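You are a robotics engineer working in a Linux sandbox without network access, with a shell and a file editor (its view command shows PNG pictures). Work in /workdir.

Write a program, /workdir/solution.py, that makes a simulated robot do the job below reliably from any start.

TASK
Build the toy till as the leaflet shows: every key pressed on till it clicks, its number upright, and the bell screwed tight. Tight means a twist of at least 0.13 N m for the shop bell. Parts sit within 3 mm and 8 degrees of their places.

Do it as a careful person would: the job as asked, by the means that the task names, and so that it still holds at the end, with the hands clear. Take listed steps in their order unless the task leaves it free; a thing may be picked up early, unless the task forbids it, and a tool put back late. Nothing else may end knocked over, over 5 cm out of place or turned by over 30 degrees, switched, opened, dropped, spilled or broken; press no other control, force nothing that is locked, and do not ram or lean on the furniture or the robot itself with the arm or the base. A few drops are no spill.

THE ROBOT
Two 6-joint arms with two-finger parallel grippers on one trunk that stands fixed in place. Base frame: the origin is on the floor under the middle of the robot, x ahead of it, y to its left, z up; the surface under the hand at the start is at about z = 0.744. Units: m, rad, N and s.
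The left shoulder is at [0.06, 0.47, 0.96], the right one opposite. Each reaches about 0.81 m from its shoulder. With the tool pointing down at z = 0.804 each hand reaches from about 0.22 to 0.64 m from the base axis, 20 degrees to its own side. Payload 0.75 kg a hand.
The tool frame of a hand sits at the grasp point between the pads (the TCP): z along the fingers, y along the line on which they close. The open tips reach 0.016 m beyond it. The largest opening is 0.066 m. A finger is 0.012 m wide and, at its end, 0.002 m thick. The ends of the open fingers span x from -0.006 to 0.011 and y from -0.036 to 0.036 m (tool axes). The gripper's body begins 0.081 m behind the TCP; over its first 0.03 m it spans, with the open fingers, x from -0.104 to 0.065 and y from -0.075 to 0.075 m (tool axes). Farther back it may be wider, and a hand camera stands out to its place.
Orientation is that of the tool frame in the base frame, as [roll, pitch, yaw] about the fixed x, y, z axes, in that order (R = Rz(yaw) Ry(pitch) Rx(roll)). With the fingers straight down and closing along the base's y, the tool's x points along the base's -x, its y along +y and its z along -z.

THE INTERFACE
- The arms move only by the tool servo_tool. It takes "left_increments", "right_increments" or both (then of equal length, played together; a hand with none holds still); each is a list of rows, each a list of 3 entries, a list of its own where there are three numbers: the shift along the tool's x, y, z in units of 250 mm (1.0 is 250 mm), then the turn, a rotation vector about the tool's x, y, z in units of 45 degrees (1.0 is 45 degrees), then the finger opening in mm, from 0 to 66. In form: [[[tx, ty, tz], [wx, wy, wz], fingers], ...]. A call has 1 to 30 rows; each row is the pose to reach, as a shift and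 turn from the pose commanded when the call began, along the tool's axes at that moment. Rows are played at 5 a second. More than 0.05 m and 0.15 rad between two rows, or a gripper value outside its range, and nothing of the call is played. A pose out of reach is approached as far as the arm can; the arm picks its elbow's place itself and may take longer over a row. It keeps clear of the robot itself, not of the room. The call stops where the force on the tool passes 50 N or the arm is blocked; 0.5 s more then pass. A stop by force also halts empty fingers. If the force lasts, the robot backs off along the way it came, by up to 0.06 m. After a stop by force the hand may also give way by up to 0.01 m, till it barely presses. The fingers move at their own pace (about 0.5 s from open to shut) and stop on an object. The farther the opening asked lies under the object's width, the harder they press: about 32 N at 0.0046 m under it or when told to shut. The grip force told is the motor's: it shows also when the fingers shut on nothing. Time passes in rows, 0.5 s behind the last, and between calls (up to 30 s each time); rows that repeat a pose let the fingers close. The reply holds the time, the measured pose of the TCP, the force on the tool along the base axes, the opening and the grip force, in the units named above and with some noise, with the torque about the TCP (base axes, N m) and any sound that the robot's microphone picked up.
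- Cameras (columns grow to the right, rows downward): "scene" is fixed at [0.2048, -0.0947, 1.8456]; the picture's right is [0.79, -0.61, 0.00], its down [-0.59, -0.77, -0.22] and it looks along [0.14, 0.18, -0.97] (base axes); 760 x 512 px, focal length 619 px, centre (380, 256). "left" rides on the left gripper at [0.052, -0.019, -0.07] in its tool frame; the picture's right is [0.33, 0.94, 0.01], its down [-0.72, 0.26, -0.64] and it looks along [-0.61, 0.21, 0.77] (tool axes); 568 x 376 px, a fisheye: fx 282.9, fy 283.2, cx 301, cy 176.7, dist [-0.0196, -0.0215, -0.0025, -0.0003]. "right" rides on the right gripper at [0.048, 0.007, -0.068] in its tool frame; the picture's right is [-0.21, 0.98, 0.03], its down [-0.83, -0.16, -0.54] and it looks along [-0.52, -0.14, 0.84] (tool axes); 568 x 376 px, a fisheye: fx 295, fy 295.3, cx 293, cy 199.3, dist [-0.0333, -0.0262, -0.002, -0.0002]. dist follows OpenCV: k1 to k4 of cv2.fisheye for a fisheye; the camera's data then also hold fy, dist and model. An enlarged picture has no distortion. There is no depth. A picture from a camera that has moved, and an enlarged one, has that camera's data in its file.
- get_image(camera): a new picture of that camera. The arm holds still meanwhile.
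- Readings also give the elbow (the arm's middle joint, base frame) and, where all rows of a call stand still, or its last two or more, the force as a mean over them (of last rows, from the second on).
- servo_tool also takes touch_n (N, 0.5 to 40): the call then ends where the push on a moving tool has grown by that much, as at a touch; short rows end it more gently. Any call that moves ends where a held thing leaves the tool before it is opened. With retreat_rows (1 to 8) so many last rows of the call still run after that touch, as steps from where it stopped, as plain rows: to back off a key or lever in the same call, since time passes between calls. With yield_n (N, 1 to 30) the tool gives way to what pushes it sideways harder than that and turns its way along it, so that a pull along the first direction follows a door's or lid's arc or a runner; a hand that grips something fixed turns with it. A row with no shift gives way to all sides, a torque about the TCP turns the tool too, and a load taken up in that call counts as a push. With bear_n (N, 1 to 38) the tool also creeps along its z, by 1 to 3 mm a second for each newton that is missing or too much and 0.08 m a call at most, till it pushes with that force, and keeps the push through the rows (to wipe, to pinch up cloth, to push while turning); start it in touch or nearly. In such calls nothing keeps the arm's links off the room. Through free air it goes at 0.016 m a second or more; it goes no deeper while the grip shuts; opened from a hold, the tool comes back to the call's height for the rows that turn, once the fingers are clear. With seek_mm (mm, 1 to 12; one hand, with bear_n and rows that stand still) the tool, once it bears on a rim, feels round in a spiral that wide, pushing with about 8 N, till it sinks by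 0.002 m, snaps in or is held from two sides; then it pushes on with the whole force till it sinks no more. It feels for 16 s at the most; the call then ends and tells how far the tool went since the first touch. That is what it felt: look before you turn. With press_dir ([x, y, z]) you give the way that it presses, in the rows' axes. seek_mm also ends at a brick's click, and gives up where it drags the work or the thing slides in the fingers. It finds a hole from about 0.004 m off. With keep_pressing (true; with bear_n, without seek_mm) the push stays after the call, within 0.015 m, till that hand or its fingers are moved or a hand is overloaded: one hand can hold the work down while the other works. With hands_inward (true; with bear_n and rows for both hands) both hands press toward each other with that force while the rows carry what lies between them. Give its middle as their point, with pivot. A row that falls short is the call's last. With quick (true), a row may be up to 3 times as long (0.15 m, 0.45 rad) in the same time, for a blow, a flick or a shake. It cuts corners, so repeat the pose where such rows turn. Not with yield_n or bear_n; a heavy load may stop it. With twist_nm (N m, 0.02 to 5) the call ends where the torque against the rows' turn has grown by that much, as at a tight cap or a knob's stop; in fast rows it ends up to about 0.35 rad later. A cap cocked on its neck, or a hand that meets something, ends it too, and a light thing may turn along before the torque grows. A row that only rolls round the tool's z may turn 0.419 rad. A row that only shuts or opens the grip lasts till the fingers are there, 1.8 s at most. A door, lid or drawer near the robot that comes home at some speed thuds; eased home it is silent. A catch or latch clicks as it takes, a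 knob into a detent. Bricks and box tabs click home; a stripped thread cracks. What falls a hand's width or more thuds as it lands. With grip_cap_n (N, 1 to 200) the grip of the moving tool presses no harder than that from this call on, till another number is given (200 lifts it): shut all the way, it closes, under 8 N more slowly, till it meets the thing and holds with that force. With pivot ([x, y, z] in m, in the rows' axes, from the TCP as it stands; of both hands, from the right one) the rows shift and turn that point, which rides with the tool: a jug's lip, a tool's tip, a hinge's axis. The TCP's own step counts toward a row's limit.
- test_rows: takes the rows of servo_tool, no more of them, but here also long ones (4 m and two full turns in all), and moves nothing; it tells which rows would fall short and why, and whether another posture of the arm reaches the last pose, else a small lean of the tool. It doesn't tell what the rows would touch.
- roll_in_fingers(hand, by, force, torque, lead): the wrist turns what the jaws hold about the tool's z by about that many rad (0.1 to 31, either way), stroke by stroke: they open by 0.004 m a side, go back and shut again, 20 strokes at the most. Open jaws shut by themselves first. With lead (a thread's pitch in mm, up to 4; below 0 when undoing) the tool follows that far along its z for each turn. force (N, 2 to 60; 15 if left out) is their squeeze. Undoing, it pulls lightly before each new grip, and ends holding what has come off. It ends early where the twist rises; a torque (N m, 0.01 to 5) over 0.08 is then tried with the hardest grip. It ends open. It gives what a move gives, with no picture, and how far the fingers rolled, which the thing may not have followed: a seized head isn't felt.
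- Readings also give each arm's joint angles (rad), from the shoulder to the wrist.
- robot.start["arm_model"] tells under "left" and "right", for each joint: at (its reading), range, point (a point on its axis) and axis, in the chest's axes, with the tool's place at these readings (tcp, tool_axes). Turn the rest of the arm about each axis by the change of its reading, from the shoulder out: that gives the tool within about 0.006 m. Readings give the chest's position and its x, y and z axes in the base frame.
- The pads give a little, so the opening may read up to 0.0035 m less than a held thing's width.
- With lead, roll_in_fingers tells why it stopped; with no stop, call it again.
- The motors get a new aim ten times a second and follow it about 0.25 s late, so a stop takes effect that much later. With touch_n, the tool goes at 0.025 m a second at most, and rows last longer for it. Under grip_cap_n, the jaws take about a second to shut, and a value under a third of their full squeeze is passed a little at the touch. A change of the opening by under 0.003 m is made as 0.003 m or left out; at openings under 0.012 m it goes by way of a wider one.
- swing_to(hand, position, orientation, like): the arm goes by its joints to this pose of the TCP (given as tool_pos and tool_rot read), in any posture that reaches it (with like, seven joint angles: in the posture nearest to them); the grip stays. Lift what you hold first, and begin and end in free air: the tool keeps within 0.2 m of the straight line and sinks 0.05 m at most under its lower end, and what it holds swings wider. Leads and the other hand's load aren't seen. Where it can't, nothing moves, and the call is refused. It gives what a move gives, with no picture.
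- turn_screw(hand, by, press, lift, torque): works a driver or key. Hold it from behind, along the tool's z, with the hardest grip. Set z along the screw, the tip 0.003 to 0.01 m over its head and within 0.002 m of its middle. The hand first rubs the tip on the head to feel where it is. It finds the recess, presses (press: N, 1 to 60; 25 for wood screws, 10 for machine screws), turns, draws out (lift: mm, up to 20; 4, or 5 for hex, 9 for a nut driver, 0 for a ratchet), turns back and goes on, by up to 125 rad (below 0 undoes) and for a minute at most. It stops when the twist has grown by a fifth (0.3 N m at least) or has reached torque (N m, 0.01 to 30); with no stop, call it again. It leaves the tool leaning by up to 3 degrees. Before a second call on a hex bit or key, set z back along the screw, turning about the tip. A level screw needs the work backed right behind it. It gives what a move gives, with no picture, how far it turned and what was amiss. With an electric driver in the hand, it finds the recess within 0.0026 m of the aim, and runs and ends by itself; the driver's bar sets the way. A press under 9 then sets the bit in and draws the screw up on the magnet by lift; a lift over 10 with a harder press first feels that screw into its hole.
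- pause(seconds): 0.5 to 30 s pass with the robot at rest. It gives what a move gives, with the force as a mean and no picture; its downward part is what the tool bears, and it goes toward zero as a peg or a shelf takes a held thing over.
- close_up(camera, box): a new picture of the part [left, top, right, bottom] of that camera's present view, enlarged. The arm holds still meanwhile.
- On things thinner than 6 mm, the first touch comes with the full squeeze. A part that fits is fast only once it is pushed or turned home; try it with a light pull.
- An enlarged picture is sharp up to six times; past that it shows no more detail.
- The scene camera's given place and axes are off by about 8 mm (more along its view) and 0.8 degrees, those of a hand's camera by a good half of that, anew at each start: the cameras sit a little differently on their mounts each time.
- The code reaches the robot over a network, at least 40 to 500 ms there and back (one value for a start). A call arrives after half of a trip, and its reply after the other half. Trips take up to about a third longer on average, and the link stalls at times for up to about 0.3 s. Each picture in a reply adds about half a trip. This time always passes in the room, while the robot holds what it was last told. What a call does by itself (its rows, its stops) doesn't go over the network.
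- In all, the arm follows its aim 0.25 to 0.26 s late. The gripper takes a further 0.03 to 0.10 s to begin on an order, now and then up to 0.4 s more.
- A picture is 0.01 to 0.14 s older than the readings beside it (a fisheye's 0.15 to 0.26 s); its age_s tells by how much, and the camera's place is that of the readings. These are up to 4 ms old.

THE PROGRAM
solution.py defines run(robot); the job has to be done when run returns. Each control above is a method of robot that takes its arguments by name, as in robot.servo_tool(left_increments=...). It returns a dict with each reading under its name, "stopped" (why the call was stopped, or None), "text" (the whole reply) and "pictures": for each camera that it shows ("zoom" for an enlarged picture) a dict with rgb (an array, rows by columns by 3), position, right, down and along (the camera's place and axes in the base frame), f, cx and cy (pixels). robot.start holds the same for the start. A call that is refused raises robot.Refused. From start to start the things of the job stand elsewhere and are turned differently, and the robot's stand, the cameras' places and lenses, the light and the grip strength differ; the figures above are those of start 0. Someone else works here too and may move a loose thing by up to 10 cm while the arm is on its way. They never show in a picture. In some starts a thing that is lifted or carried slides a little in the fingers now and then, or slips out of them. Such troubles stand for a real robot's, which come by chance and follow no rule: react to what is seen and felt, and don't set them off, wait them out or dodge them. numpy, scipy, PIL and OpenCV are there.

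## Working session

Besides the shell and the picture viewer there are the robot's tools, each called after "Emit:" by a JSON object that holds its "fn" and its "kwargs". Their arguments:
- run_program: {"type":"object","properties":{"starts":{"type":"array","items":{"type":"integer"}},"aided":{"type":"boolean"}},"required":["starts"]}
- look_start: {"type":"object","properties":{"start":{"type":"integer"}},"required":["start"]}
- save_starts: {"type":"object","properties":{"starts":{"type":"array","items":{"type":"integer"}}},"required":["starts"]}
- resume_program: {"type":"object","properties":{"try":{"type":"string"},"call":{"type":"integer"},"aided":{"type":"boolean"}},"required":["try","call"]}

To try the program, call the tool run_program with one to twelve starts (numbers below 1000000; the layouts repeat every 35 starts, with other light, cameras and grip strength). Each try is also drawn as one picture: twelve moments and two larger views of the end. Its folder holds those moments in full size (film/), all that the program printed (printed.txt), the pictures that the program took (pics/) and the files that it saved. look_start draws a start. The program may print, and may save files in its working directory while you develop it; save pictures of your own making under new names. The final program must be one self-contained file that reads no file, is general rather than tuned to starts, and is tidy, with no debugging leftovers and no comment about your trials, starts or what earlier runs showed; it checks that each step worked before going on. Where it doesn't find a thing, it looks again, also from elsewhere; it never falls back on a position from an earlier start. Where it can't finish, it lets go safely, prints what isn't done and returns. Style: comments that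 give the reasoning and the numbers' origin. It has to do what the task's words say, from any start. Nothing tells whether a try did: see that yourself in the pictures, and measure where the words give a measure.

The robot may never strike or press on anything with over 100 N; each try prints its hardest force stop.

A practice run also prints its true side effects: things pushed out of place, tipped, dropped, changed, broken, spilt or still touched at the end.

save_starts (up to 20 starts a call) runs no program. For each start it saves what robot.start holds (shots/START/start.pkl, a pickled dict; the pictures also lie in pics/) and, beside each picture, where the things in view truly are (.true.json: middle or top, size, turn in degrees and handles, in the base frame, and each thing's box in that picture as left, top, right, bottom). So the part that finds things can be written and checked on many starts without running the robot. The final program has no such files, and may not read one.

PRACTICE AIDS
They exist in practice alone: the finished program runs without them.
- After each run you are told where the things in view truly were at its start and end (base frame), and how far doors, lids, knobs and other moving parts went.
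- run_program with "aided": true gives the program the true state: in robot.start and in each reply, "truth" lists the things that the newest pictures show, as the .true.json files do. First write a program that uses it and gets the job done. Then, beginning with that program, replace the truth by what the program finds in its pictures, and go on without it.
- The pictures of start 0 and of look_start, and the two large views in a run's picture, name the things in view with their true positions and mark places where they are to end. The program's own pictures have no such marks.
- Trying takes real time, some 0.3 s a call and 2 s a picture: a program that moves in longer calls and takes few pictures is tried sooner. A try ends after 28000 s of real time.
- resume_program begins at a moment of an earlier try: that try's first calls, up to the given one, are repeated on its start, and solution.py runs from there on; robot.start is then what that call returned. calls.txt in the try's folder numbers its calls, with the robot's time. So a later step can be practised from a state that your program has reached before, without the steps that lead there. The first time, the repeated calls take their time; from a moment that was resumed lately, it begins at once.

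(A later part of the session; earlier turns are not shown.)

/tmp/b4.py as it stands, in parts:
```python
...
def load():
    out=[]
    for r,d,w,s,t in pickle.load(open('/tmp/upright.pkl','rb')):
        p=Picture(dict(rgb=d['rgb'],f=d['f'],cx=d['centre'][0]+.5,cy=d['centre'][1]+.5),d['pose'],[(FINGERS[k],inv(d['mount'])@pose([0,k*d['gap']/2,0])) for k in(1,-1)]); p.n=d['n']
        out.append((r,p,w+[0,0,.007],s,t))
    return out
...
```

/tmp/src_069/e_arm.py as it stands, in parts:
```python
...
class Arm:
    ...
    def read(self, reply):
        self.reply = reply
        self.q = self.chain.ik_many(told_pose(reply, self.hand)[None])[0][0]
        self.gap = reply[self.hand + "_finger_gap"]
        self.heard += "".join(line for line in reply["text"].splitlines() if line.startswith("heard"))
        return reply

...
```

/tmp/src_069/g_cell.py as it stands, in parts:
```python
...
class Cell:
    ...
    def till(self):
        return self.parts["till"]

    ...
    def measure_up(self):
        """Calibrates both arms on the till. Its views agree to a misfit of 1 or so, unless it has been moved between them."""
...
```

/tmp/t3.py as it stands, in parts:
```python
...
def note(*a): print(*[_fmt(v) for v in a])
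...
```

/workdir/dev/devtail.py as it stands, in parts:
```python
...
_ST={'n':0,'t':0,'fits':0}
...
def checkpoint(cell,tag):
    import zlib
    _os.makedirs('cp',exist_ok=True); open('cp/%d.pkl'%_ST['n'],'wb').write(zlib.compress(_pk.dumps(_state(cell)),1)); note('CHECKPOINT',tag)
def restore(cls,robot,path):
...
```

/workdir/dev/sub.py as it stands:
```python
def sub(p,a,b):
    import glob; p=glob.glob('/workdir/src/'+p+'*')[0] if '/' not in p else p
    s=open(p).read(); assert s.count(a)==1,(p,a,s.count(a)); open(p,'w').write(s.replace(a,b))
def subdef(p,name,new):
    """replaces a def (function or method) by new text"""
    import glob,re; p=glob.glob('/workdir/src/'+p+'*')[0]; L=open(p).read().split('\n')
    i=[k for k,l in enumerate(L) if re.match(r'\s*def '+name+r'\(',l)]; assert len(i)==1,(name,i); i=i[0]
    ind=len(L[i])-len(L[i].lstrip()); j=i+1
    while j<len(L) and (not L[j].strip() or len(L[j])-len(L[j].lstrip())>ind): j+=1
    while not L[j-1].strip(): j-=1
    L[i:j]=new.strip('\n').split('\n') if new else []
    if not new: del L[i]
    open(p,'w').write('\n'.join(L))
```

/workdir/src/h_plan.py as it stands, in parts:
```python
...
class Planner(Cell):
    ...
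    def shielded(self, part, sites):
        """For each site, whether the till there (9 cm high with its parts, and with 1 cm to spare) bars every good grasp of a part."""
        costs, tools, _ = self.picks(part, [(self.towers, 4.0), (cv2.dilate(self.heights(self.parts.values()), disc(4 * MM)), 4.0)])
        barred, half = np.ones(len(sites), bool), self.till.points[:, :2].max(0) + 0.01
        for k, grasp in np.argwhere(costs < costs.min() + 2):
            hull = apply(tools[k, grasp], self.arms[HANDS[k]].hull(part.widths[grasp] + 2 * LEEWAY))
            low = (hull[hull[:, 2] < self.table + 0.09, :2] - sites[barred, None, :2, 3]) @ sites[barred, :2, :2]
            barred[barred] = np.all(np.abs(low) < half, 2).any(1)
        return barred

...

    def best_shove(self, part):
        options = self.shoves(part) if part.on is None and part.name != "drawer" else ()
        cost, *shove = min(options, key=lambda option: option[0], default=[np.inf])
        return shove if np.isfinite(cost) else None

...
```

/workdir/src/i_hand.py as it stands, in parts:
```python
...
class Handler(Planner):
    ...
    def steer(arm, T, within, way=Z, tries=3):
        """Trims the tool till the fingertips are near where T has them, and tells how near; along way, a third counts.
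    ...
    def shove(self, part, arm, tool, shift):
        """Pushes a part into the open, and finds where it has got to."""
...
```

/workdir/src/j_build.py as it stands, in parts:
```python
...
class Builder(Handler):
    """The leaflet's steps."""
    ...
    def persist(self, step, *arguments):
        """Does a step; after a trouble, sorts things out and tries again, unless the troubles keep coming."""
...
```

```bash
cd /workdir && cat > /tmp/e.py <<'EOF'
exec(open('/workdir/dev/sub.py').read())
sub('h_plan','barred, half = np.ones(len(sites), bool), self.till','barred, half = np.full(len(sites), np.isfinite(costs).any()), self.till')
sub('h_plan','''    def best_shove(self, part):
''','''    def best_shove(self, part):
        """The cheapest push, or None. A coin in its rack can't be pushed, and the drawer is too big for two fingertips to steer."""
''')
EOF
python3 /tmp/e.py; export OMP_NUM_THREADS=1; (timeout 570 python3 dev/t_plan2.py 0 > /tmp/p0.txt 2>&1 &) ; timeout 570 python3 dev/t_plan2.py 1 > /tmp/p1.txt 2>&1; sleep 5; cat /tmp/p0.txt /tmp/p1.txt | sort -n
```

```text
0 8/12 13 360.0 -0.0 744.8 y-165.0 4s park 9 5 0 2 | still | bell+ 8+
1 19/21 13 420.0 -0.0 736.2 y-165.0 4s park total 1 9 2 roll bell post | still |
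2 12/18 13 380.0 -0.0 740.2 y-165.0 5s park 7 0 4 2 8 3 bell | still | display+
3 14/15 13 380.0 20.0 741.7 y-165.0 4s park 9 2 6 4 5 3 7 total 0 1 | still |
4 15/21 13 400.0 -0.0 737.6 y-165.0 4s park 8 5 0 1 4 total 9 display | still | 7+
5 14/27 9 400.0 20.0 746.6 y-165.0 5s park total 6 0 5 9 display 2 | still | roll+
6 12/19 13 380.0 -0.0 741.7 y-165.0 4s park 2 3 9 total 6 0 post | still |
7 10/12 13 380.0 -0.0 735.5 y-165.0 4s park total 9 1 bell | still | 5+
8 25/39 9 420.0 -20.0 742.9 y-150.0 7s park 4 9 8 5 1 2 3 6 post | still |
9 18/25 13 420.0 -0.0 747.1 y-165.0 5s park 5 drawer 6 total 0 9 3 bell | still |
10 12/17 13 400.0 -0.0 741.5 y-165.0 4s park total 5 0 2 9 3 | still | bell+ 8+(4)
11 13/25 9 380.0 20.0 735.7 y-165.0 6s park total 1 6 7 0 8 roll | still |
12 17/20 13 420.0 -20.0 743.6 y-150.0 4s park 3 5 2 bell | still | 7+ 8+ display+
13 13/20 13 380.0 20.0 732.8 y-165.0 4s park 3 8 0 5 4 6 2 roll display | still |
14 13/28 7 380.0 -20.0 740.9 y-165.0 8s park total 0 8 6 7 1 roll | still |
15 15/20 13 400.0 -0.0 734.5 y-150.0 4s park 9 8 1 5 | still | 4(11) display+(4)
16 13/17 13 380.0 -0.0 731.1 y-165.0 5s park 7 5 2 6 4 total 0 | still | 8+
17 14/17 13 380.0 -20.0 740.5 y-165.0 4s park 4 8 0 3 5*[0.59 0.06](2.0) 2 total | still | 9+
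18 12/18 13 380.0 -40.0 739.1 y-165.0 6s park total 7 9 3 8 roll 0 | still | 5+(7)
19 14/23 13 400.0 -0.0 737.9 y-150.0 5s park 4 2 total 7 5 6 1 bell | still | display+
20 13/15 13 360.0 -20.0 747.0 y180.0 4s park 2 6 total 4 8*[0.56 0.03](0.9) 9 3 1 7 5 roll 0 | still |
21 24/49 7 420.0 -0.0 729.0 y-165.0 7s park total 5 7 3 6 9 roll 1 bell | still | 2+
22 7/8 13 360.0 -0.0 740.3 y180.0 4s park 1 2 6 8 9 | still |
23 10/12 13 360.0 -0.0 745.1 y-165.0 4s park 6 9 5 0 3 total 7 4 1 | still |
24 13/18 13 400.0 -0.0 734.3 y-165.0 4s park 7 4 2 5 9 | still |
25 16/27 8 400.0 20.0 739.7 y-165.0 6s park 3 1 2 0 5 4 8 9 | still |
26 14/19 13 400.0 -0.0 731.6 y-165.0 4s park 3 6 total 7 1 0 8 roll | still | bell+ 9+
27 13/17 13 360.0 -40.0 729.5 y180.0 5s park 5 4 0 7 roll bell | still | 8+ 2+
28 22/25 13 400.0 20.0 729.9 y-165.0 4s park 0 total 8 5 2 7 6 3 bell roll | still |
29 18/20 13 400.0 -60.0 733.6 y-165.0 4s park total 5 drawer 3 4 0 9 7 roll 2 | still | bell+(13)
30 13/15 13 360.0 -0.0 748.4 y180.0 4s park 5 2 7 3 total roll | still | 8+ 4+ 6+ 1+
31 16/18 13 400.0 -0.0 738.3 y-165.0 4s park 4 7 2 5 9 1 total*[0.62 0.02](2.3) 3 | still | drawer+
32 15/20 13 360.0 60.0 732.8 y180.0 4s park total 2 5 9 0 1 post | still | 3(5) roll+
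33 9/11 13 360.0 40.0 737.2 y-165.0 4s park 0 1 2 6 total | still | 5(11)
```

Emit:
{"fn": "save_starts", "kwargs": {"starts": [558]}}

```text
shots/558: start.pkl, pics/000_scene.true.json, pics/000_right.true.json, pics/000_left.true.json
```

```bash
cd /workdir && tail -1 /tmp/p0.txt; tail -3 runs/077_start558/calls.txt; cat runs/077_start558/printed.txt; cat /tmp/x.py; cat dev/build.sh; cat dev/devtail.py; grep -n "def " src/g_cell.py
```

```text
34 11/16 13 360.0 20.0 737.7 y-165.0 5s park 1 9 7 bell post roll | still | total+
664 1111.2 s close_up
665 1112.5 s servo_tool
666 1116.4 s servo_tool
the fingers shut to 0.0 mm on the key 1
bell: tightened with 0.26 N m
no hand can take the key 1 from where it lies
no hand can take the key 1 from where it lies
no hand can take the key 1 from where it lies
no hand can take the key 1 from where it lies
no hand can take the key 1 from where it lies
Stopped: no hand can take the key 1 from where it lies. Not done: key 1, key 2, key 3, key 0, key total, brown coin, silver coin, gold coin, roll, post, display

def run(robot):
    import glob
    c = restore(Builder, robot, sorted(glob.glob('/workdir/runs/075_start543/cp/*.pkl'), key=lambda f: int(f.split('/')[-1][:-4]))[-1])
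    c.persist(c.fit, c.parts["total"])
    checkpoint(c, "end")
#!/bin/bash
# usage: dev/build.sh [experiment.py]  -> solution.py with the dev harness
cd /workdir; cat src/[a-z]_*.py $1 dev/devtail.py > solution.py; python3 -c "import solution"

# ======== development harness (never part of the final program)
import pickle as _pk, time as _tm, os as _os, traceback as _tb
_ST={'n':0,'t':0,'fits':0}
def _fmt(v):
    if isinstance(v,np.ndarray) and v.shape==(4,4): return '<%.1f %.1f %.1f y%.1f t%.1f>'%(*(v[:3,3]*1e3),yaw_of(v)/DEG if v[2,2]>-0.5 else np.arctan2(v[1,0],v[0,0])/DEG,np.arccos(np.clip(v[2,2],-1,1))/DEG)
    if isinstance(v,(np.ndarray,list,tuple)): return '['+' '.join(_fmt(x) for x in v)+']'
    if isinstance(v,(float,np.floating)): return '%.3g'%v if abs(v)>=10 else '%.2g'%round(v,2)
    return str(v)
def note(*a):
    with open('notes.txt','a') as f: print('#%d %.0fs'%(_ST['n'],_ST['t']),*[_fmt(v) for v in a],file=f)
class _Rec:
    def __init__(s,r): s._r=r; s.start=r.start; s.Refused=r.Refused
    def __getattr__(s,name):
        def call(**k):
            r=getattr(s._r,name)(**k); _ST['n']+=1; _ST['t']=r.get('t',_ST['t'])
            with open('calls.pkl','ab') as f: _pk.dump((_ST['n'],name,k,{a:b for a,b in r.items() if a!='pictures'}),f)
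            extra=[l for l in r['text'].split('\n') if not l.startswith(('t:','left_','right_','chest','left joints','right joints','stops so far'))]
            if name not in('close_up','get_image','test_rows') and (extra or r['stopped']): note('  REPLY',name,extra)
            return r
        return call
_look=Arm.look
def _look2(self,points):
    pic=_look(self,points); pic.n=_ST['n']
    d={k:v for k,v in pic.__dict__.items() if k in('pose','f','centre','n')}
    d.update(hand=self.hand,q=self.q,gap=self.gap,mount=self.chain.mount,file=max((f for f in _os.listdir('pics') if f.endswith('zoom.png')),key=lambda f:int(f.split('_')[0])) if _os.path.isdir('pics') and any(f.endswith('zoom.png') for f in _os.listdir('pics')) else None)
    if d['file'] is None: d['png']=cv2.imencode('.png',pic.rgb)[1]
    with open('looks.pkl','ab') as f: _pk.dump(d,f)
    return pic
Arm.look=_look2
_fit=fit_shape; _outline=outline
def outline(*a):
    r=_outline(*a); _ST['outline']=r[0]; return r
def fit_shape(pic,solids,*a,**k):
    fit=_fit(pic,solids,*a,**k)
    if fit.share and hasattr(pic,'n'):
        pts=_ST['outline']
        with open('fits.pkl','ab') as f: _pk.dump((pic.n,len(solids),fit.share,fit.T,pic.pixels(apply(fit.T,pts)).astype(np.float16),np.ones(len(pts),bool)),f)
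    return fit
def _state(cell):
    return dict(cell={k:v for k,v in cell.__dict__.items() if k not in('robot','arms','parts')},start=_ST['start'],
        arms={h:({k:(v.name if k=='part' and v else v) for k,v in a.__dict__.items() if k not in('robot','chain','reply','other')},a.chain.__dict__) for h,a in cell.arms.items()},
        parts={n:{**{k:getattr(p,k) for k in('pose','score','clicked','done')},'on':p.on and p.on.name} for n,p in cell.parts.items()})
def checkpoint(cell,tag):
    import zlib
    _os.makedirs('cp',exist_ok=True); open('cp/%d.pkl'%_ST['n'],'wb').write(zlib.compress(_pk.dumps(_state(cell)),1)); note('CHECKPOINT',tag)
def restore(cls,robot,path):
    import zlib
    d=_pk.loads(zlib.decompress(open(path,'rb').read())); st=d['start']; now=robot.start; robot.start=_ST['start']=st
    for p in st['pictures'].values(): p['rgb']=np.zeros(p['shape'],np.uint8)
    c=cls(robot); c.__dict__.update(d['cell']); c.parts=kit(c.scale); _ST['n']=int(path.split('/')[-1][:-4])
    if c.towers is None:
        lab=cv2.connectedComponents(np.uint8(c.clutter>c.table+MM))[1]; size=np.sqrt(np.bincount(lab.ravel()))[lab]*CELL
        c.towers=cv2.dilate(np.float32(c.table+0.28*(c.clutter>c.table+0.1)*(size>0.12)),disc(0.012))
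    for n,v in d['parts'].items(): c.parts[n].__dict__.update(v); c.parts[n].on=c.parts.get(v.get('on'))
    for h,(a,ch) in d['arms'].items():
        c.arms[h].__dict__.update(a); c.arms[h].chain.__dict__.update(ch); c.arms[h].part=c.parts.get(a['part'])
        if a['habit'].shape[1]==2: c.arms[h].habit=np.pad(a['habit'],((0,0),(0,1))); c.arms[h].doubt=np.pad(a['doubt'],((0,0),(0,1),(0,1)))
    for p in st['pictures'].values(): del p['rgb']
    if 'left_tool_pos' in now:
        for a in c.arms.values(): a.read(now)
    return c
_run=run
def run(robot):
    t0=_tm.time(); c0=_tm.process_time()
    _ST['start']={**robot.start,'pictures':{c:{**{k:v for k,v in p.items() if k!='rgb'},'shape':p['rgb'].shape} for c,p in robot.start['pictures'].items()}}
    try: _run(_Rec(robot))
    except Exception: note(_tb.format_exc()); print('EXC',_tb.format_exc()[-100:])
    import resource; print('real %.0f s, cpu %.0f s, %d MB'%(_tm.time()-t0,_tm.process_time()-c0,resource.getrusage(0).ru_maxrss/1024))
5:def lookout(arm, target, distance, lean, spin, side=0.0):
21:def cells_of(points):
26:def disc(radius):
30:def stamp(grid, points, value):
39:    def __init__(self, robot):
50:    def till(self):
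54:    def pieces(self):
58:    def loose(self):
63:    def seated(self):
66:    def put(self, carrier, T):
73:    def astray(self, part):
77:    def bodies(self, but=(), seen_from=np.eye(4)):
80:    def hiding(self, pic, but):
83:    def heights(self, but=()):
93:    def travel(self, arm, target, speed=0.3):
117:    def view_from(self, arm, point, distance, spin=0.0, side=0.0, lean=-10 * DEG):
128:    def nearest_arm(self, point):
131:    def built(self, pic):
142:    def find_till_again(self):
158:    def examine(self, arm, spot, level, length, candidates, fallen):
176:    def look_round(self, arm, point, wanted, fallen=False):
188:    def comb(self, arm, view, part):
200:    def find(self, part, near=None):
208:        def look(point, *stance):
217:        def circle_round(point):
238:    def survey(self):
256:    def map_table(self, views):
283:    def first_sight(self, arm):
298:    def circle_till(self, arm):
325:    def measure_up(self):
346:    def see_fingers(arm):
```

```bash
cd /workdir && sed -n 150,356p src/g_cell.py
```

```text
                    fit = find_till(pic, self.table, self.built(pic))
                    if fit.share > share:
                        T, share = settle(pic, self.built(pic), levelled(pic.pose @ fit.T, self.table), pic.fingers, 8 * MM)
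                note("find_till_again", share, T)
                if share > 0.7:
                    return self.put(till, T)
        raise Trouble("the till is not to be seen")

    def examine(self, arm, spot, level, length, candidates, fallen):
        """Takes a close picture of a spot, and notes a candidate that is seen there better than it was before."""
        if candidates[0].colour == "brown" and self.clutter[cells_of(spot)] > self.table + MM:
            return                                   # a wooden stand has a coin's colour, and edges enough
        pic = arm.look_at(spot, 1.6 * max(part.radius for part in candidates) + 0.015)
        unsure = [p for p in self.parts.values() if p.score < SURE or p.on in candidates]
        others = self.hiding(pic, unsure)
        score, T, part = identify(pic, spot, length, level, candidates, others, fallen, level > self.table)
        note("identify", spot, length, part.name, score)
        if part.name == "rack":                      # the rack counts as found when its coins are
            for coin, share, P in coins_in_rack(pic, self.parts, T, others) if score > 0.85 else ():
                if share > coin.score and coin.on is not self.till:
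                    coin.pose, coin.score, coin.on, part.pose = P, share, part, T
            part.score = min(self.parts[name].score for name in SLOTS)
        elif score >= SURE or score > part.score and not any(overlap(apply(T, 0.8 * part.points), apply(P, solids[0].points))
                                                             for solids, P in self.bodies(unsure + [self.till] * int(level > self.table))):
            part.pose, part.score, part.on = T, score, None

    def look_round(self, arm, point, wanted, fallen=False):
        """Takes a wide picture, and a closer one of each patch in it that may be a wanted part."""
        view = Overview(arm.look_at(point, 0.18), self.table)
        for colour in ("yellow", "blue", "green", "wood", "brown", "grey", "chrome"):
            open_ = [part for part in wanted if part.score < SURE]
            for pixel, length in list(view.patches(colour, self.bodies(open_, view.pic.pose))):
                candidates = [part for part in open_ if part.colour == colour and part.score < SURE
                              and (1.2 if colour == "wood" else 0.4) * part.radius < length < 2 * part.radius + 0.025]
                if candidates:
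                    self.examine(arm, on_level(view.pic, pixel, self.table + 0.015), self.table, length, candidates, fallen)
        return view

    def comb(self, arm, view, part):
        """Tries the part's outline on everything unexplained on the table, and on all of its colour that has fallen on the till."""
        pic, others = view.pic, self.hiding(view.pic, [part])
        deck = apply(self.till.pose, np.mgrid[-96:97:16, -72:73:16, DECK + 4:DECK + 5].reshape(3, -1).T * MM * self.scale)
        alike = np.isin(view.tints, TINTS[part.colour]) & ~view.covered(self.hiding(pic, [part, self.till, self.parts["drawer"]]), 2)
        places = [(pixel, self.table) for pixel in view.unexplained(others)]
        places += [(pic.pixels(apply(inv(pic.pose), spot + 8 * MM * Z)), spot[2]) for spot in deck[view.shows(alike, deck + 8 * MM * Z)]]
        fits = [(*locate(pic, part, pixel, 0.015, level, part.rests, others, level > self.table), level) for pixel, level in places]
        for T, share, level in sorted(fits, key=lambda f: -f[1])[:4]:
            if share > 0.6 and part.score < SURE:
                self.examine(arm, apply(T, part.middle), level, 2 * part.radius, [part], True)

    def find(self, part, near=None):
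        """Looks for a part: from several sides about a point, or about a doubtful sighting; else all over the table."""
        part.lose()
        wanted = [part]
        if part.name in SLOTS:
            wanted.append(self.parts["rack"])
            wanted[1].score = 0.0

        def look(point, *stance):
            arm = self.nearest_arm(point)
            if part.score >= SURE or not self.view_from(arm, point, *stance):
                return False
            view = self.look_round(arm, point, wanted, True)
            if part.score < LIKELY and part.name != "drawer":            # its colour can't be missed
                self.comb(arm, view, part)
            return True

        def circle_round(point):
            for distance, spin, side, lean in ((0.34, 0, 0, -10), (0.24, 70, 20, 10), (0.24, -70, -20, 10), (0.24, 150, 0, -15)):
                look(point if part.score < LIKELY else part.pose[:3, 3], distance, spin * DEG, side * DEG, lean * DEG)

        points = [np.array([x, y * side, self.table]) for side in (1, -1) for x, y in LOOKOUTS]
        if near is not None:
            points.sort(key=lambda point: norm(point - near))
            circle_round(np.r_[near[:2], self.table])
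        for point in points:
            best = part.score
            if best < LIKELY and any(look(point, 0.3, spin) for spin in self.spins) and part.score > best:
                circle_round(part.pose[:3, 3])
        if part.score < SURE:
            self.spins = np.roll(self.spins, -1)
        note("find", part.name, part.score, part.pose)
        if part.pose is None:
            for other in self.loose if near is not None else ():         # it may have been taken for one of these
                if norm((other.pose[:3, 3] - near)[:2]) < part.radius + other.radius:
                    other.lose()
            raise Trouble(f"the {part} is not to be found")

    def survey(self):
        """Looks over the whole table for the parts, for bare table, and for what else stands there."""
        self.clutter = self.towers = np.full(GRID, self.table + 0.12, np.float32)
        views = []
        for arm in self.arms.values():
            for x, y in LOOKOUTS:
                point = np.array([x, y * np.sign(arm.chain.shoulder[1]), self.table])
                if self.view_from(arm, point, 0.38):
                    views.append(self.look_round(arm, point, [p for p in self.parts.values() if p.name not in SLOTS]))
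                    views[-1].pic.forget()
        self.find_till_again()
        self.map_table(views)
        checkpoint(self, "surveyed")
        for part in self.pieces:
            if part.score < SURE:
                self.find(part, None if part.pose is None else part.pose[:3, 3])
        self.map_table(views)

    def map_table(self, views):
        """Table is where any view shows it. Wood, card and paper stand where none does, as high as no view sees past."""
        shape = np.array(GRID) // 2
        ground = np.c_[CORNER + (np.indices(shape).reshape(2, -1).T + 0.25) * 2 * CELL, np.full(shape.prod(), self.table)]
        bare = np.any([view.shows(view.bare, ground) for view in views], 0)
        known = [view.covered(self.bodies((), view.pic.pose), 3) & ~view.hidden for view in views]
        stuff = ~bare & np.any([view.shows(view.stuff & ~mask, ground) for view, mask in zip(views, known)], 0)
        tops = np.full(stuff.sum(), 0.2)
        for level in (0.16, 0.12, 0.09, 0.07, 0.055, 0.04, 0.03, 0.02, 0.01):
            points = ground[stuff] + [0, 0, level]
            for view, mask in zip(views, known):
                tops[view.shows(view.bare | (mask & (level > 0.05)), points)] = level
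        clutter = np.zeros(len(ground), np.float32)
        clutter[stuff] = tops
        clutter = cv2.morphologyEx(clutter.reshape(shape), cv2.MORPH_OPEN, np.ones((3, 3)))
        labels = cv2.connectedComponents(np.uint8(clutter > 0))[1]
        size = np.sqrt(np.bincount(labels.ravel()))[labels] * 2 * CELL
        clutter[size < 0.042] = 0                    # smaller than any stand: glare, or a part
        towers = np.float32(0.28) * (clutter > 0.1) * (size > 0.12)       # too wide to see past; the carton on its end is that high
        self.clutter, towers = (np.float32(self.table) + grid.repeat(2, 0).repeat(2, 1) for grid in (clutter, towers))
        self.towers = cv2.dilate(towers, disc(0.012))                     # what the map and the hand may be off together
        floor = np.uint8(bare.reshape(shape).repeat(2, 0).repeat(2, 1))
        for part in self.parts.values():
            if part.pose is not None:
                stamp(floor, apply(part.pose, part.points), 1)
        self.floor = (cv2.morphologyEx(floor, cv2.MORPH_CLOSE, disc(0.024)) > 0) & (self.clutter < self.table + MM)

    def first_sight(self, arm):
        """The till's fit from a high lookout over the middle of the table, or from beside that."""
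        side = np.sign(arm.chain.shoulder[1])
        for spin, (x, y) in itertools.product((0, 50, -50), ((0.5, 0), (0.5, -0.15 * side), (0.5, 0.15 * side), (0.6, 0), (0.35, 0))):
            for lean in np.arange(15, 60, 5) * DEG:
                angles = arm.chain.ik(lookout(arm, np.array([x, y, self.table]), 0.46, lean, spin * DEG), 0.01)
                if angles is not None:
                    arm.swing(angles)
                    pic = arm.look_at(np.array([x, y, self.table]), 0.36)
                    fit = find_till(pic, self.table)
                    if fit.share > 0.7:
                        return pic.pose @ fit.T
                    break
        raise Trouble("the till is not to be seen")

    def circle_till(self, arm):
        """Looks at the till from varied postures, and at the fingers. Gives the sightings, and the best fit of the fingers."""
        till, sightings, fingers = self.first_sight(arm), [], Fit(None)
        for distance, lean, spin, side in ((0.38, 25, -120, 10), (0.25, 0, -70, -20), (0.36, 50, -25, 20), (0.25, 0, 0, 0),
                                           (0.40, 20, 35, -25), (0.25, 10, 80, 20), (0.30, 40, 130, -10)):
            middle = apply(till, [0, 0, DECK * MM])
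            views = [lookout(arm, middle, distance, (lean + more) * DEG, spin * DEG, side * DEG) for more in range(0, 45, 5)]
            angles, ok = arm.chain.ik_many(np.array(views), 0.02)
            ok &= np.array([apply(T, FINGERTIP)[2] for T in views]) > self.table + 0.125
            if not ok.any():
                continue
            arm.follow([angles[ok][:1]])
            pic = arm.look(apply(till, TILL[0].points * 1.25))
            fit = Fit(inv(pic.pose) @ till)
            for reach, slack in ((0.05, 2 * MM), (0.012, MM), (0.003, 0.25 * MM)):
                fit = fit_shape(pic, TILL, fit.T, belief([0.03] * 3 + [0.1] * 3), reach, pic.fingers, slack)
            if fit.share < 0.75:
                fit = find_till(pic, till[2, 3])
            if fit.share > 0.75:
                sightings.append((arm.hand, arm.q, fit))
                till = pic.pose @ fit.T
            if fingers.share < 0.97:
                fingers = max(self.see_fingers(arm), fingers, key=lambda f: f.share)
                arm.chain.mount = inv(fingers.T)
        arm.follow([[REST]])
        return sightings, fingers

    def measure_up(self):
        """Calibrates both arms on the till. Its views agree to a misfit of 1 or so, unless it has been moved between them."""
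        chains = {hand: arm.chain for hand, arm in self.arms.items()}
        for allowed in (1.3, 1.8, 2.5):
            for arm in self.arms.values():
                arm.chain.offsets, arm.chain.mount = np.zeros(6), arm.chain.told_mount
                arm.swing(REST)
            sightings, fingers = zip(*map(self.circle_till, self.arms.values()))
            if min(map(len, sightings)) < 4 or min(fit.share for fit in fingers) < 0.85:
                continue
            hand, q, fit = sightings[-1][-1]
            till = levelled(chains[hand].fk(q) @ chains[hand].mount @ fit.T, self.table)
            till, scale, misfit = calibrate(chains, sum(sightings, []), dict(zip(HANDS, fingers)), till)
            note("calibrated", list(map(len, sightings)), scale, misfit, till, [c.offsets * 1e3 for c in chains.values()])
            if misfit < allowed:
                self.parts, self.scale, self.table = kit(scale), scale, till[2, 3]
                self.till.pose, self.till.score = till, 1.0
                return
        raise Trouble("the cameras could not be calibrated")

    @staticmethod
    def see_fingers(arm):
        pic = arm.look_at(apply(arm.tool, FINGERTIP / 2), 0.058)
        solids = [s.moved(pose([0, side * arm.gap / 2, 0])) for side in (1, -1) for s in FINGERS[side]]
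        fits = []
        for depth in (-9 * MM, 0, 9 * MM):           # only the short tips tell the depth, so start from several
            fit = Fit(inv(nudge(arm.chain.told_mount, [0, 0, depth, 0, 0, 0])))
            for reach, slack in ((0.015, MM), (0.003, 0.4 * MM), (0.001, 0.15 * MM)):
                guess = pose(fit.T[:3, 3], arm.chain.told_mount[:3, :3].T)
                fit = fit_shape(pic, solids, guess, belief([0.01] * 3 + [0.007] * 3), reach, slack=slack)
            fits.append(fit)
        return max(fits, key=lambda f: f.share)
```

```bash
cd /workdir && cat > /tmp/x.py <<'EOF'

def run(robot):
    import pickle
    now, st = robot.start, pickle.load(open('/workdir/shots/558/start.pkl', 'rb'))
    robot.start = st
    _ST['start'] = {**st, 'pictures': {c: {**{k: v for k, v in p.items() if k != 'rgb'}, 'shape': p['rgb'].shape} for c, p in st['pictures'].items()}}
    c = Builder(robot)
    [a.read(now) for a in c.arms.values()]
    c.measure_up()
    for n in ("drawer", "bell", "7", "8", "9", "4", "5", "6"):
        p = c.parts[n]
        p.pose, p.on, p.score, p.clicked = c.till.pose @ p.place, c.till, 1.0, n != "drawer"
    c.persist(c.survey)
    c.site, c.route = c.till.pose, [c.till.pose]
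    checkpoint(c, "before 1")
    c.persist(c.fit, c.parts["1"])
    checkpoint(c, "end")
EOF
dev/build.sh /tmp/x.py
```

```text
(no output)
```

Emit:
{"fn": "resume_program", "kwargs": {"try": "077_start558", "call": 666}}

```text
start 558: the program ran to its end; ended at 1369 s after 163 calls; force stops 0; side effects: none; picture: runs/079_start558/film.png
truly, at the start (base frame, m): till body middle [0.466, 0.087, 0.777], turned 94.0 degrees; cash insert middle [0.522, 0.346, 0.756], turned -93.0 degrees; display post middle [0.613, -0.192, 0.771], turned -172.0 degrees; price display middle [0.254, -0.227, 0.759], turned -162.0 degrees; paper roll middle [0.329, -0.349, 0.755], turned 147.0 degrees; gold play coin middle [0.344, -0.163, 0.76], turned 81.0 degrees; silver play coin middle [0.332, -0.251, 0.758], turned 82.0 degrees; brown play coin middle [0.338, -0.208, 0.756], turned 82.0 degrees; number five key middle [0.728, 0.328, 0.747], turned -77.0 degrees; number seven key middle [0.244, 0.439, 0.747], turned 145.0 degrees; number two key middle [0.341, 0.13, 0.747], turned -12.0 degrees; number nine key middle [0.573, 0.222, 0.747], turned 109.0 degrees; number one key middle [0.231, 0.172, 0.747], turned -5.0 degrees; number zero key middle [0.374, 0.238, 0.747], turned 133.0 degrees; number eight key middle [0.246, 0.491, 0.747], turned -64.0 degrees; number three key middle [0.422, 0.323, 0.747], turned -95.0 degrees
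truly, at the end (base frame, m): till body middle [0.402, 0.079, 0.777], turned -104.0 degrees; cash insert middle [0.369, 0.088, 0.762], turned -104.0 degrees; display post middle [0.613, -0.192, 0.771], turned -172.0 degrees; price display middle [0.254, -0.227, 0.759], turned -162.0 degrees; paper roll middle [0.329, -0.349, 0.755], turned 147.0 degrees; gold play coin middle [0.344, -0.163, 0.76], turned 81.0 degrees; silver play coin middle [0.332, -0.251, 0.758], turned 82.0 degrees; brown play coin middle [0.338, -0.208, 0.756], turned 82.0 degrees; number five key middle [0.392, 0.128, 0.794], turned -104.0 degrees; number seven key middle [0.433, 0.153, 0.794], turned -104.0 degrees; number two key middle [0.426, 0.563, 0.747], turned -180.0 degrees; number nine key middle [0.417, 0.087, 0.794], turned -104.0 degrees; number one key middle [0.367, 0.169, 0.794], turned -103.0 degrees; number zero key middle [0.424, 0.497, 0.747], turned -180.0 degrees; number eight key middle [0.425, 0.12, 0.794], turned -104.0 degrees; number three key middle [0.422, 0.323, 0.747], turned -95.0 degrees
real 190 s, cpu 25 s, 482 MB
```

```bash
cd /workdir && grep -v identify runs/079_start558/notes.txt | cut -c1-220 | tail -50
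```

```text
#66 1203s judge 0 <419.3 496.3 747.1 y0.5 t0.0> 1 1 1 1.3
#66 1203s judge post <415.4 495.7 771.2 y0.3 t0.0> 0.63 0.98 1 1.2
#70 1210s judge rack <679.8 504.7 740.0 y79.4 t0.0> 0.62 0.87 1 0.21
#71 1210s judge 1 <417.5 322.7 747.1 y-5.0 t0.0> 1 1 1 0.98
#71 1210s judge 3 <417.5 322.7 747.1 y-5.0 t0.0> 1 1 1 0.98
#82 1226s judge post <282.8 111.9 771.2 y73.3 t0.0> 0.62 0.59 0.61 0.88
#83 1226s judge 1 <177.6 277.1 747.1 y86.5 t0.0> 0.63 1 1 0.07
#83 1226s judge post <187.3 278.8 771.2 y-0.8 t0.0> 0.64 1 1 0.19
#88 1233s judge 1 <199.4 74.9 747.1 y-3.1 t0.0> 1 1 1 0.78
#88 1233s judge post <206.7 80.9 771.2 y87.1 t0.0> 0.68 1 1 1
#89 1233s judge post <187.9 118.4 771.2 y-0.5 t0.0> 0.62 1 1 0.39
#99 1250s judge roll <325.3 -352.0 754.9 y147.3 t0.0> 0.99 1 1 0.22
#100 1250s judge post <291.8 -740.0 771.2 y4.0 t0.0> 0.68 1 0.34 1.2
#108 1263s judge post <609.6 -195.1 771.2 y8.0 t0.0> 1 1 1 0.4
#111 1267s judge rack <334.4 -209.7 740.0 y82.3 t0.0> 0.99 1 0.93 1.1
#111 1267s coin silver [-0.48 -0.39 -0.19] 1
#111 1267s coin brown [-0.42 -0.75 -0.97] 0.89
#111 1267s coin gold [-0.39 -0.5 -1.2] 0.97
#114 1271s judge display <250.1 -229.8 758.9 y17.8 t0.0> 1 1 1 0.3
#122 1286s find_till_again 0.95 <357.4 34.2 739.3 y-166.2 t1.1>
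#122 1286s CHECKPOINT surveyed
#122 1286s CHECKPOINT before 1
#122 1286s plan 1 left inf inf <0.0 0.0 0.0 y0.0 t90.0> None
#122 1286s site <400.0 80.0 740.0 y-105.0 t0.0> 11.9
#122 1286s till_move 12.5 left <24.6 -4.2 65.8 y-90.0 t165.0> <400.0 80.0 740.0 y-105.0 t0.0> 12
#122 1286s till_move 0.57 left <24.6 -4.2 65.8 y-90.0 t165.0> <400.0 80.0 740.0 y-105.0 t0.0> 12
#126 1301s judge 1 <199.3 74.6 747.1 y-3.3 t0.0> 1 1 1 1.1
#126 1301s see_again 1 0.93 [-0.05 -0.23 0 0 0 -2.9]
#126 1301s CHECKPOINT parked
#128 1305s see_till 0.94 [-0.08 0.97 0.6 22.3 -6.2 -0.78]
#130 1309s steer 0 [0.59 -0.9 -0.17]
#131 1310s grip till 8.1 8.3 32.2
#139 1328s see_till 0.96 [1.6 -0.79 -0.17 18.5 -6 17.7]
#139 1328s plan 1 left 0.55 2.6 <201.3 74.5 760.3 y-3.3 t157.5> None
#142 1334s judge 1 <199.2 75.0 747.1 y-4.0 t0.0> 1 1 1 1.5
#142 1334s see_again 1 0.93 [-0.2 0.32 0 0 0 -12]
#144 1338s steer 0 [-0.44 -1.2 0.42]
#145 1339s grip 1 18.9 19.8 31.7
#147 1341s see_held 1 1 18.9 [0.31 0.08 0.2 -0 0.29 -0.28]
#147 1341s CHECKPOINT held 1
#151 1350s see_till 0.9 [-0.37 -0.59 0.09 -2.2 -0.25 2.9]
#152 1350s see_held 1 0.92 18.9 [-0.17 0.07 0.5 0 0.35 1.5]
#154 1352s see_till 0.87 [0.24 0.13 0.05 -0.27 -2.5 -0.63]
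#155 1354s steer 1 [0.54 0.39 -0.49]
#156 1358s slide_in 1 2 <-0.7 -0.5 0.6 y0.1 t0.1>
#157 1361s   REPLY servo_tool [heard: snap]
#157 1361s slide_in 1 10 <-0.2 -0.2 -0.5 y0.1 t0.5>
#162 1367s see_till 0.91 [-0.35 0.01 -0.52 -1.6 4.7 0.82]
#163 1367s proud 1 0.99 <0.4 0.2 0.3 y0.5 t0.0>
#163 1367s CHECKPOINT end
```

View /workdir/runs/079_start558/film.png

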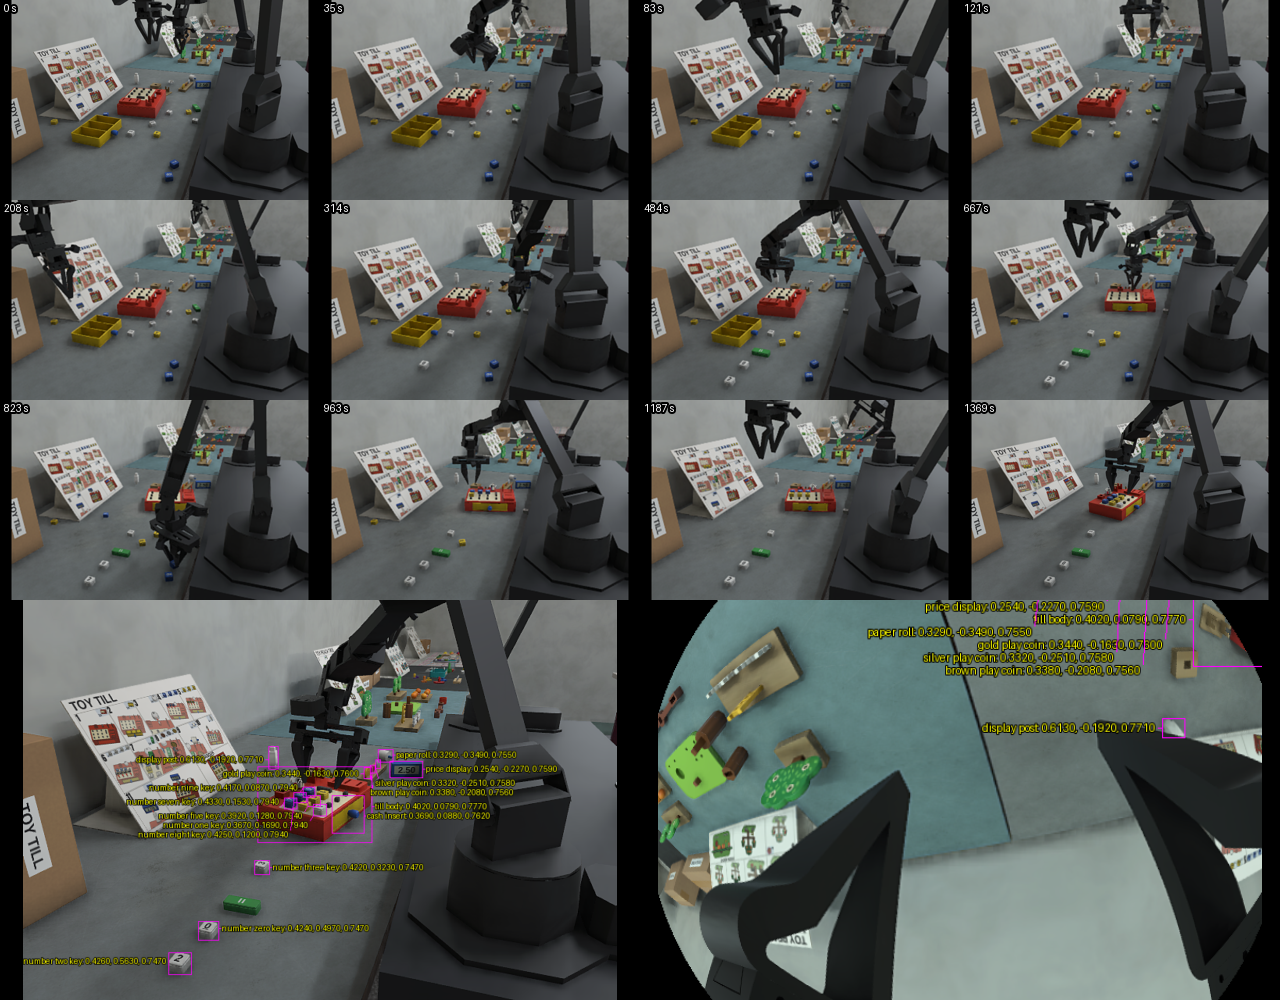

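```bash
cd /workdir && tail -1 runs/079_start558/calls.txt; ls runs/079_start558/cp; cat > /tmp/x.py <<'EOF'

def run(robot):
    c = restore(Builder, robot, '/workdir/runs/079_start558/cp/163.pkl')
    for n in ("2", "total", "display", "roll"):
        p = c.parts[n]
        s = c.best_shove(p)
        was = p.pose
        note("BEFORE", n, was)
        if s:
            c.shove(p, *s)
            note("AFTER", n, p.pose, (p.pose - was)[:3, 3] * 1e3)
    checkpoint(c, "end")
EOF
dev/build.sh /tmp/x.py
```

```text
829 1368.4 s close_up
122.pkl
126.pkl
147.pkl
163.pkl
```

Emit:
{"fn": "resume_program", "kwargs": {"try": "079_start558", "call": 829}}

```text
start 558: the program ran to its end; ended at 1447 s after 37 calls; force stops 0; side effects: none; picture: runs/080_start558/film.png
truly, at the start (base frame, m): till body middle [0.466, 0.087, 0.777], turned 94.0 degrees; cash insert middle [0.522, 0.346, 0.756], turned -93.0 degrees; display post middle [0.613, -0.192, 0.771], turned -172.0 degrees; price display middle [0.254, -0.227, 0.759], turned -162.0 degrees; paper roll middle [0.329, -0.349, 0.755], turned 147.0 degrees; gold play coin middle [0.344, -0.163, 0.76], turned 81.0 degrees; silver play coin middle [0.332, -0.251, 0.758], turned 82.0 degrees; brown play coin middle [0.338, -0.208, 0.756], turned 82.0 degrees; number five key middle [0.728, 0.328, 0.747], turned -77.0 degrees; number seven key middle [0.244, 0.439, 0.747], turned 145.0 degrees; number two key middle [0.341, 0.13, 0.747], turned -12.0 degrees; number nine key middle [0.573, 0.222, 0.747], turned 109.0 degrees; number one key middle [0.231, 0.172, 0.747], turned -5.0 degrees; number zero key middle [0.374, 0.238, 0.747], turned 133.0 degrees; number eight key middle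 [0.246, 0.491, 0.747], turned -64.0 degrees; number three key middle [0.422, 0.323, 0.747], turned -95.0 degrees
truly, at the end (base frame, m): till body middle [0.402, 0.079, 0.777], turned -104.0 degrees; cash insert middle [0.369, 0.088, 0.762], turned -104.0 degrees; display post middle [0.613, -0.192, 0.771], turned -172.0 degrees; price display middle [0.255, -0.216, 0.759], turned -161.0 degrees; paper roll middle [0.368, -0.373, 0.755], turned 146.0 degrees; gold play coin middle [0.344, -0.163, 0.76], turned 81.0 degrees; silver play coin middle [0.332, -0.251, 0.758], turned 82.0 degrees; brown play coin middle [0.338, -0.208, 0.756], turned 82.0 degrees; number five key middle [0.392, 0.128, 0.794], turned -104.0 degrees; number seven key middle [0.433, 0.153, 0.794], turned -104.0 degrees; number two key middle [0.413, 0.604, 0.747], turned -169.0 degrees; number nine key middle [0.417, 0.087, 0.794], turned -104.0 degrees; number one key middle [0.367, 0.169, 0.794], turned -103.0 degrees; number zero key middle [0.424, 0.497, 0.747], turned -180.0 degrees; number eight key middle [0.425, 0.12, 0.794], turned -104.0 degrees; number three key middle [0.422, 0.323, 0.747], turned -95.0 degrees
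real 51 s, cpu 5 s, 148 MB
```

```bash
cd /workdir && grep -v "identify\|judge" runs/080_start558/notes.txt | cut -c1-220 | tail -30
```

```text
#163 0s BEFORE 2 <421.5 562.0 747.1 y179.7 t0.0>
#163 0s shove 2 left <430.2 542.2 759.3 y-165.0 t180.0> [-12.9 48.3 0]
#166 1377s steer 0 [0.16 0.4 0.49]
#171 1386s find 2 0.97 <408.9 604.1 747.1 y-169.2 t0.0>
#171 1386s AFTER 2 <408.9 604.1 747.1 y-169.2 t0.0> [-12.6 42.2 0]
#171 1386s BEFORE total <401.8 430.9 747.1 y90.2 t0.0>
#171 1386s shove total left <405.1 450.9 759.3 y180.0 t180.0> [-0 -50 0]
#173 1393s steer 0 [0.95 -0.45 0.65]
#178 1402s find total 0.85 <403.4 385.4 747.1 y90.1 t0.0>
#178 1402s AFTER total <403.4 385.4 747.1 y90.1 t0.0> [1.6 -45.5 0]
#178 1402s BEFORE display <250.1 -229.8 758.9 y-162.2 t0.0>
#178 1402s shove display right <225.4 -270.1 755.0 y126.5 t146.8> [28.3 28.3 0]
#182 1413s steer 0 [-0.13 -0.49 0.09]
#192 1428s find display 1 <251.4 -218.3 758.9 y-161.6 t0.0>
#192 1428s AFTER display <251.4 -218.3 758.9 y-161.6 t0.0> [1.2 11.5 0]
#192 1428s BEFORE roll <325.3 -352.0 754.9 y147.3 t0.0>
#192 1428s shove roll right <295.3 -330.8 759.3 y-120.0 t180.0> [43.3 -25 0]
#195 1437s steer 1 [0.65 0.26 -0.77]
#200 1446s find roll 1 <364.9 -375.1 754.9 y146.2 t0.0>
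#200 1446s AFTER roll <364.9 -375.1 754.9 y146.2 t0.0> [39.6 -23.1 0]
#200 1446s CHECKPOINT end
```

```bash
cd /workdir && python3 dev/final.py && cp solution.py old/final_081.py && wc solution.py && grep -n "note(\|checkpoint\|_tb" solution.py; df -h /workdir | tail -1
```

```text
2536 lines; longest 146
  2535  19271 145836 solution.py
/dev/vda        252G   36G   46G  45% /
```

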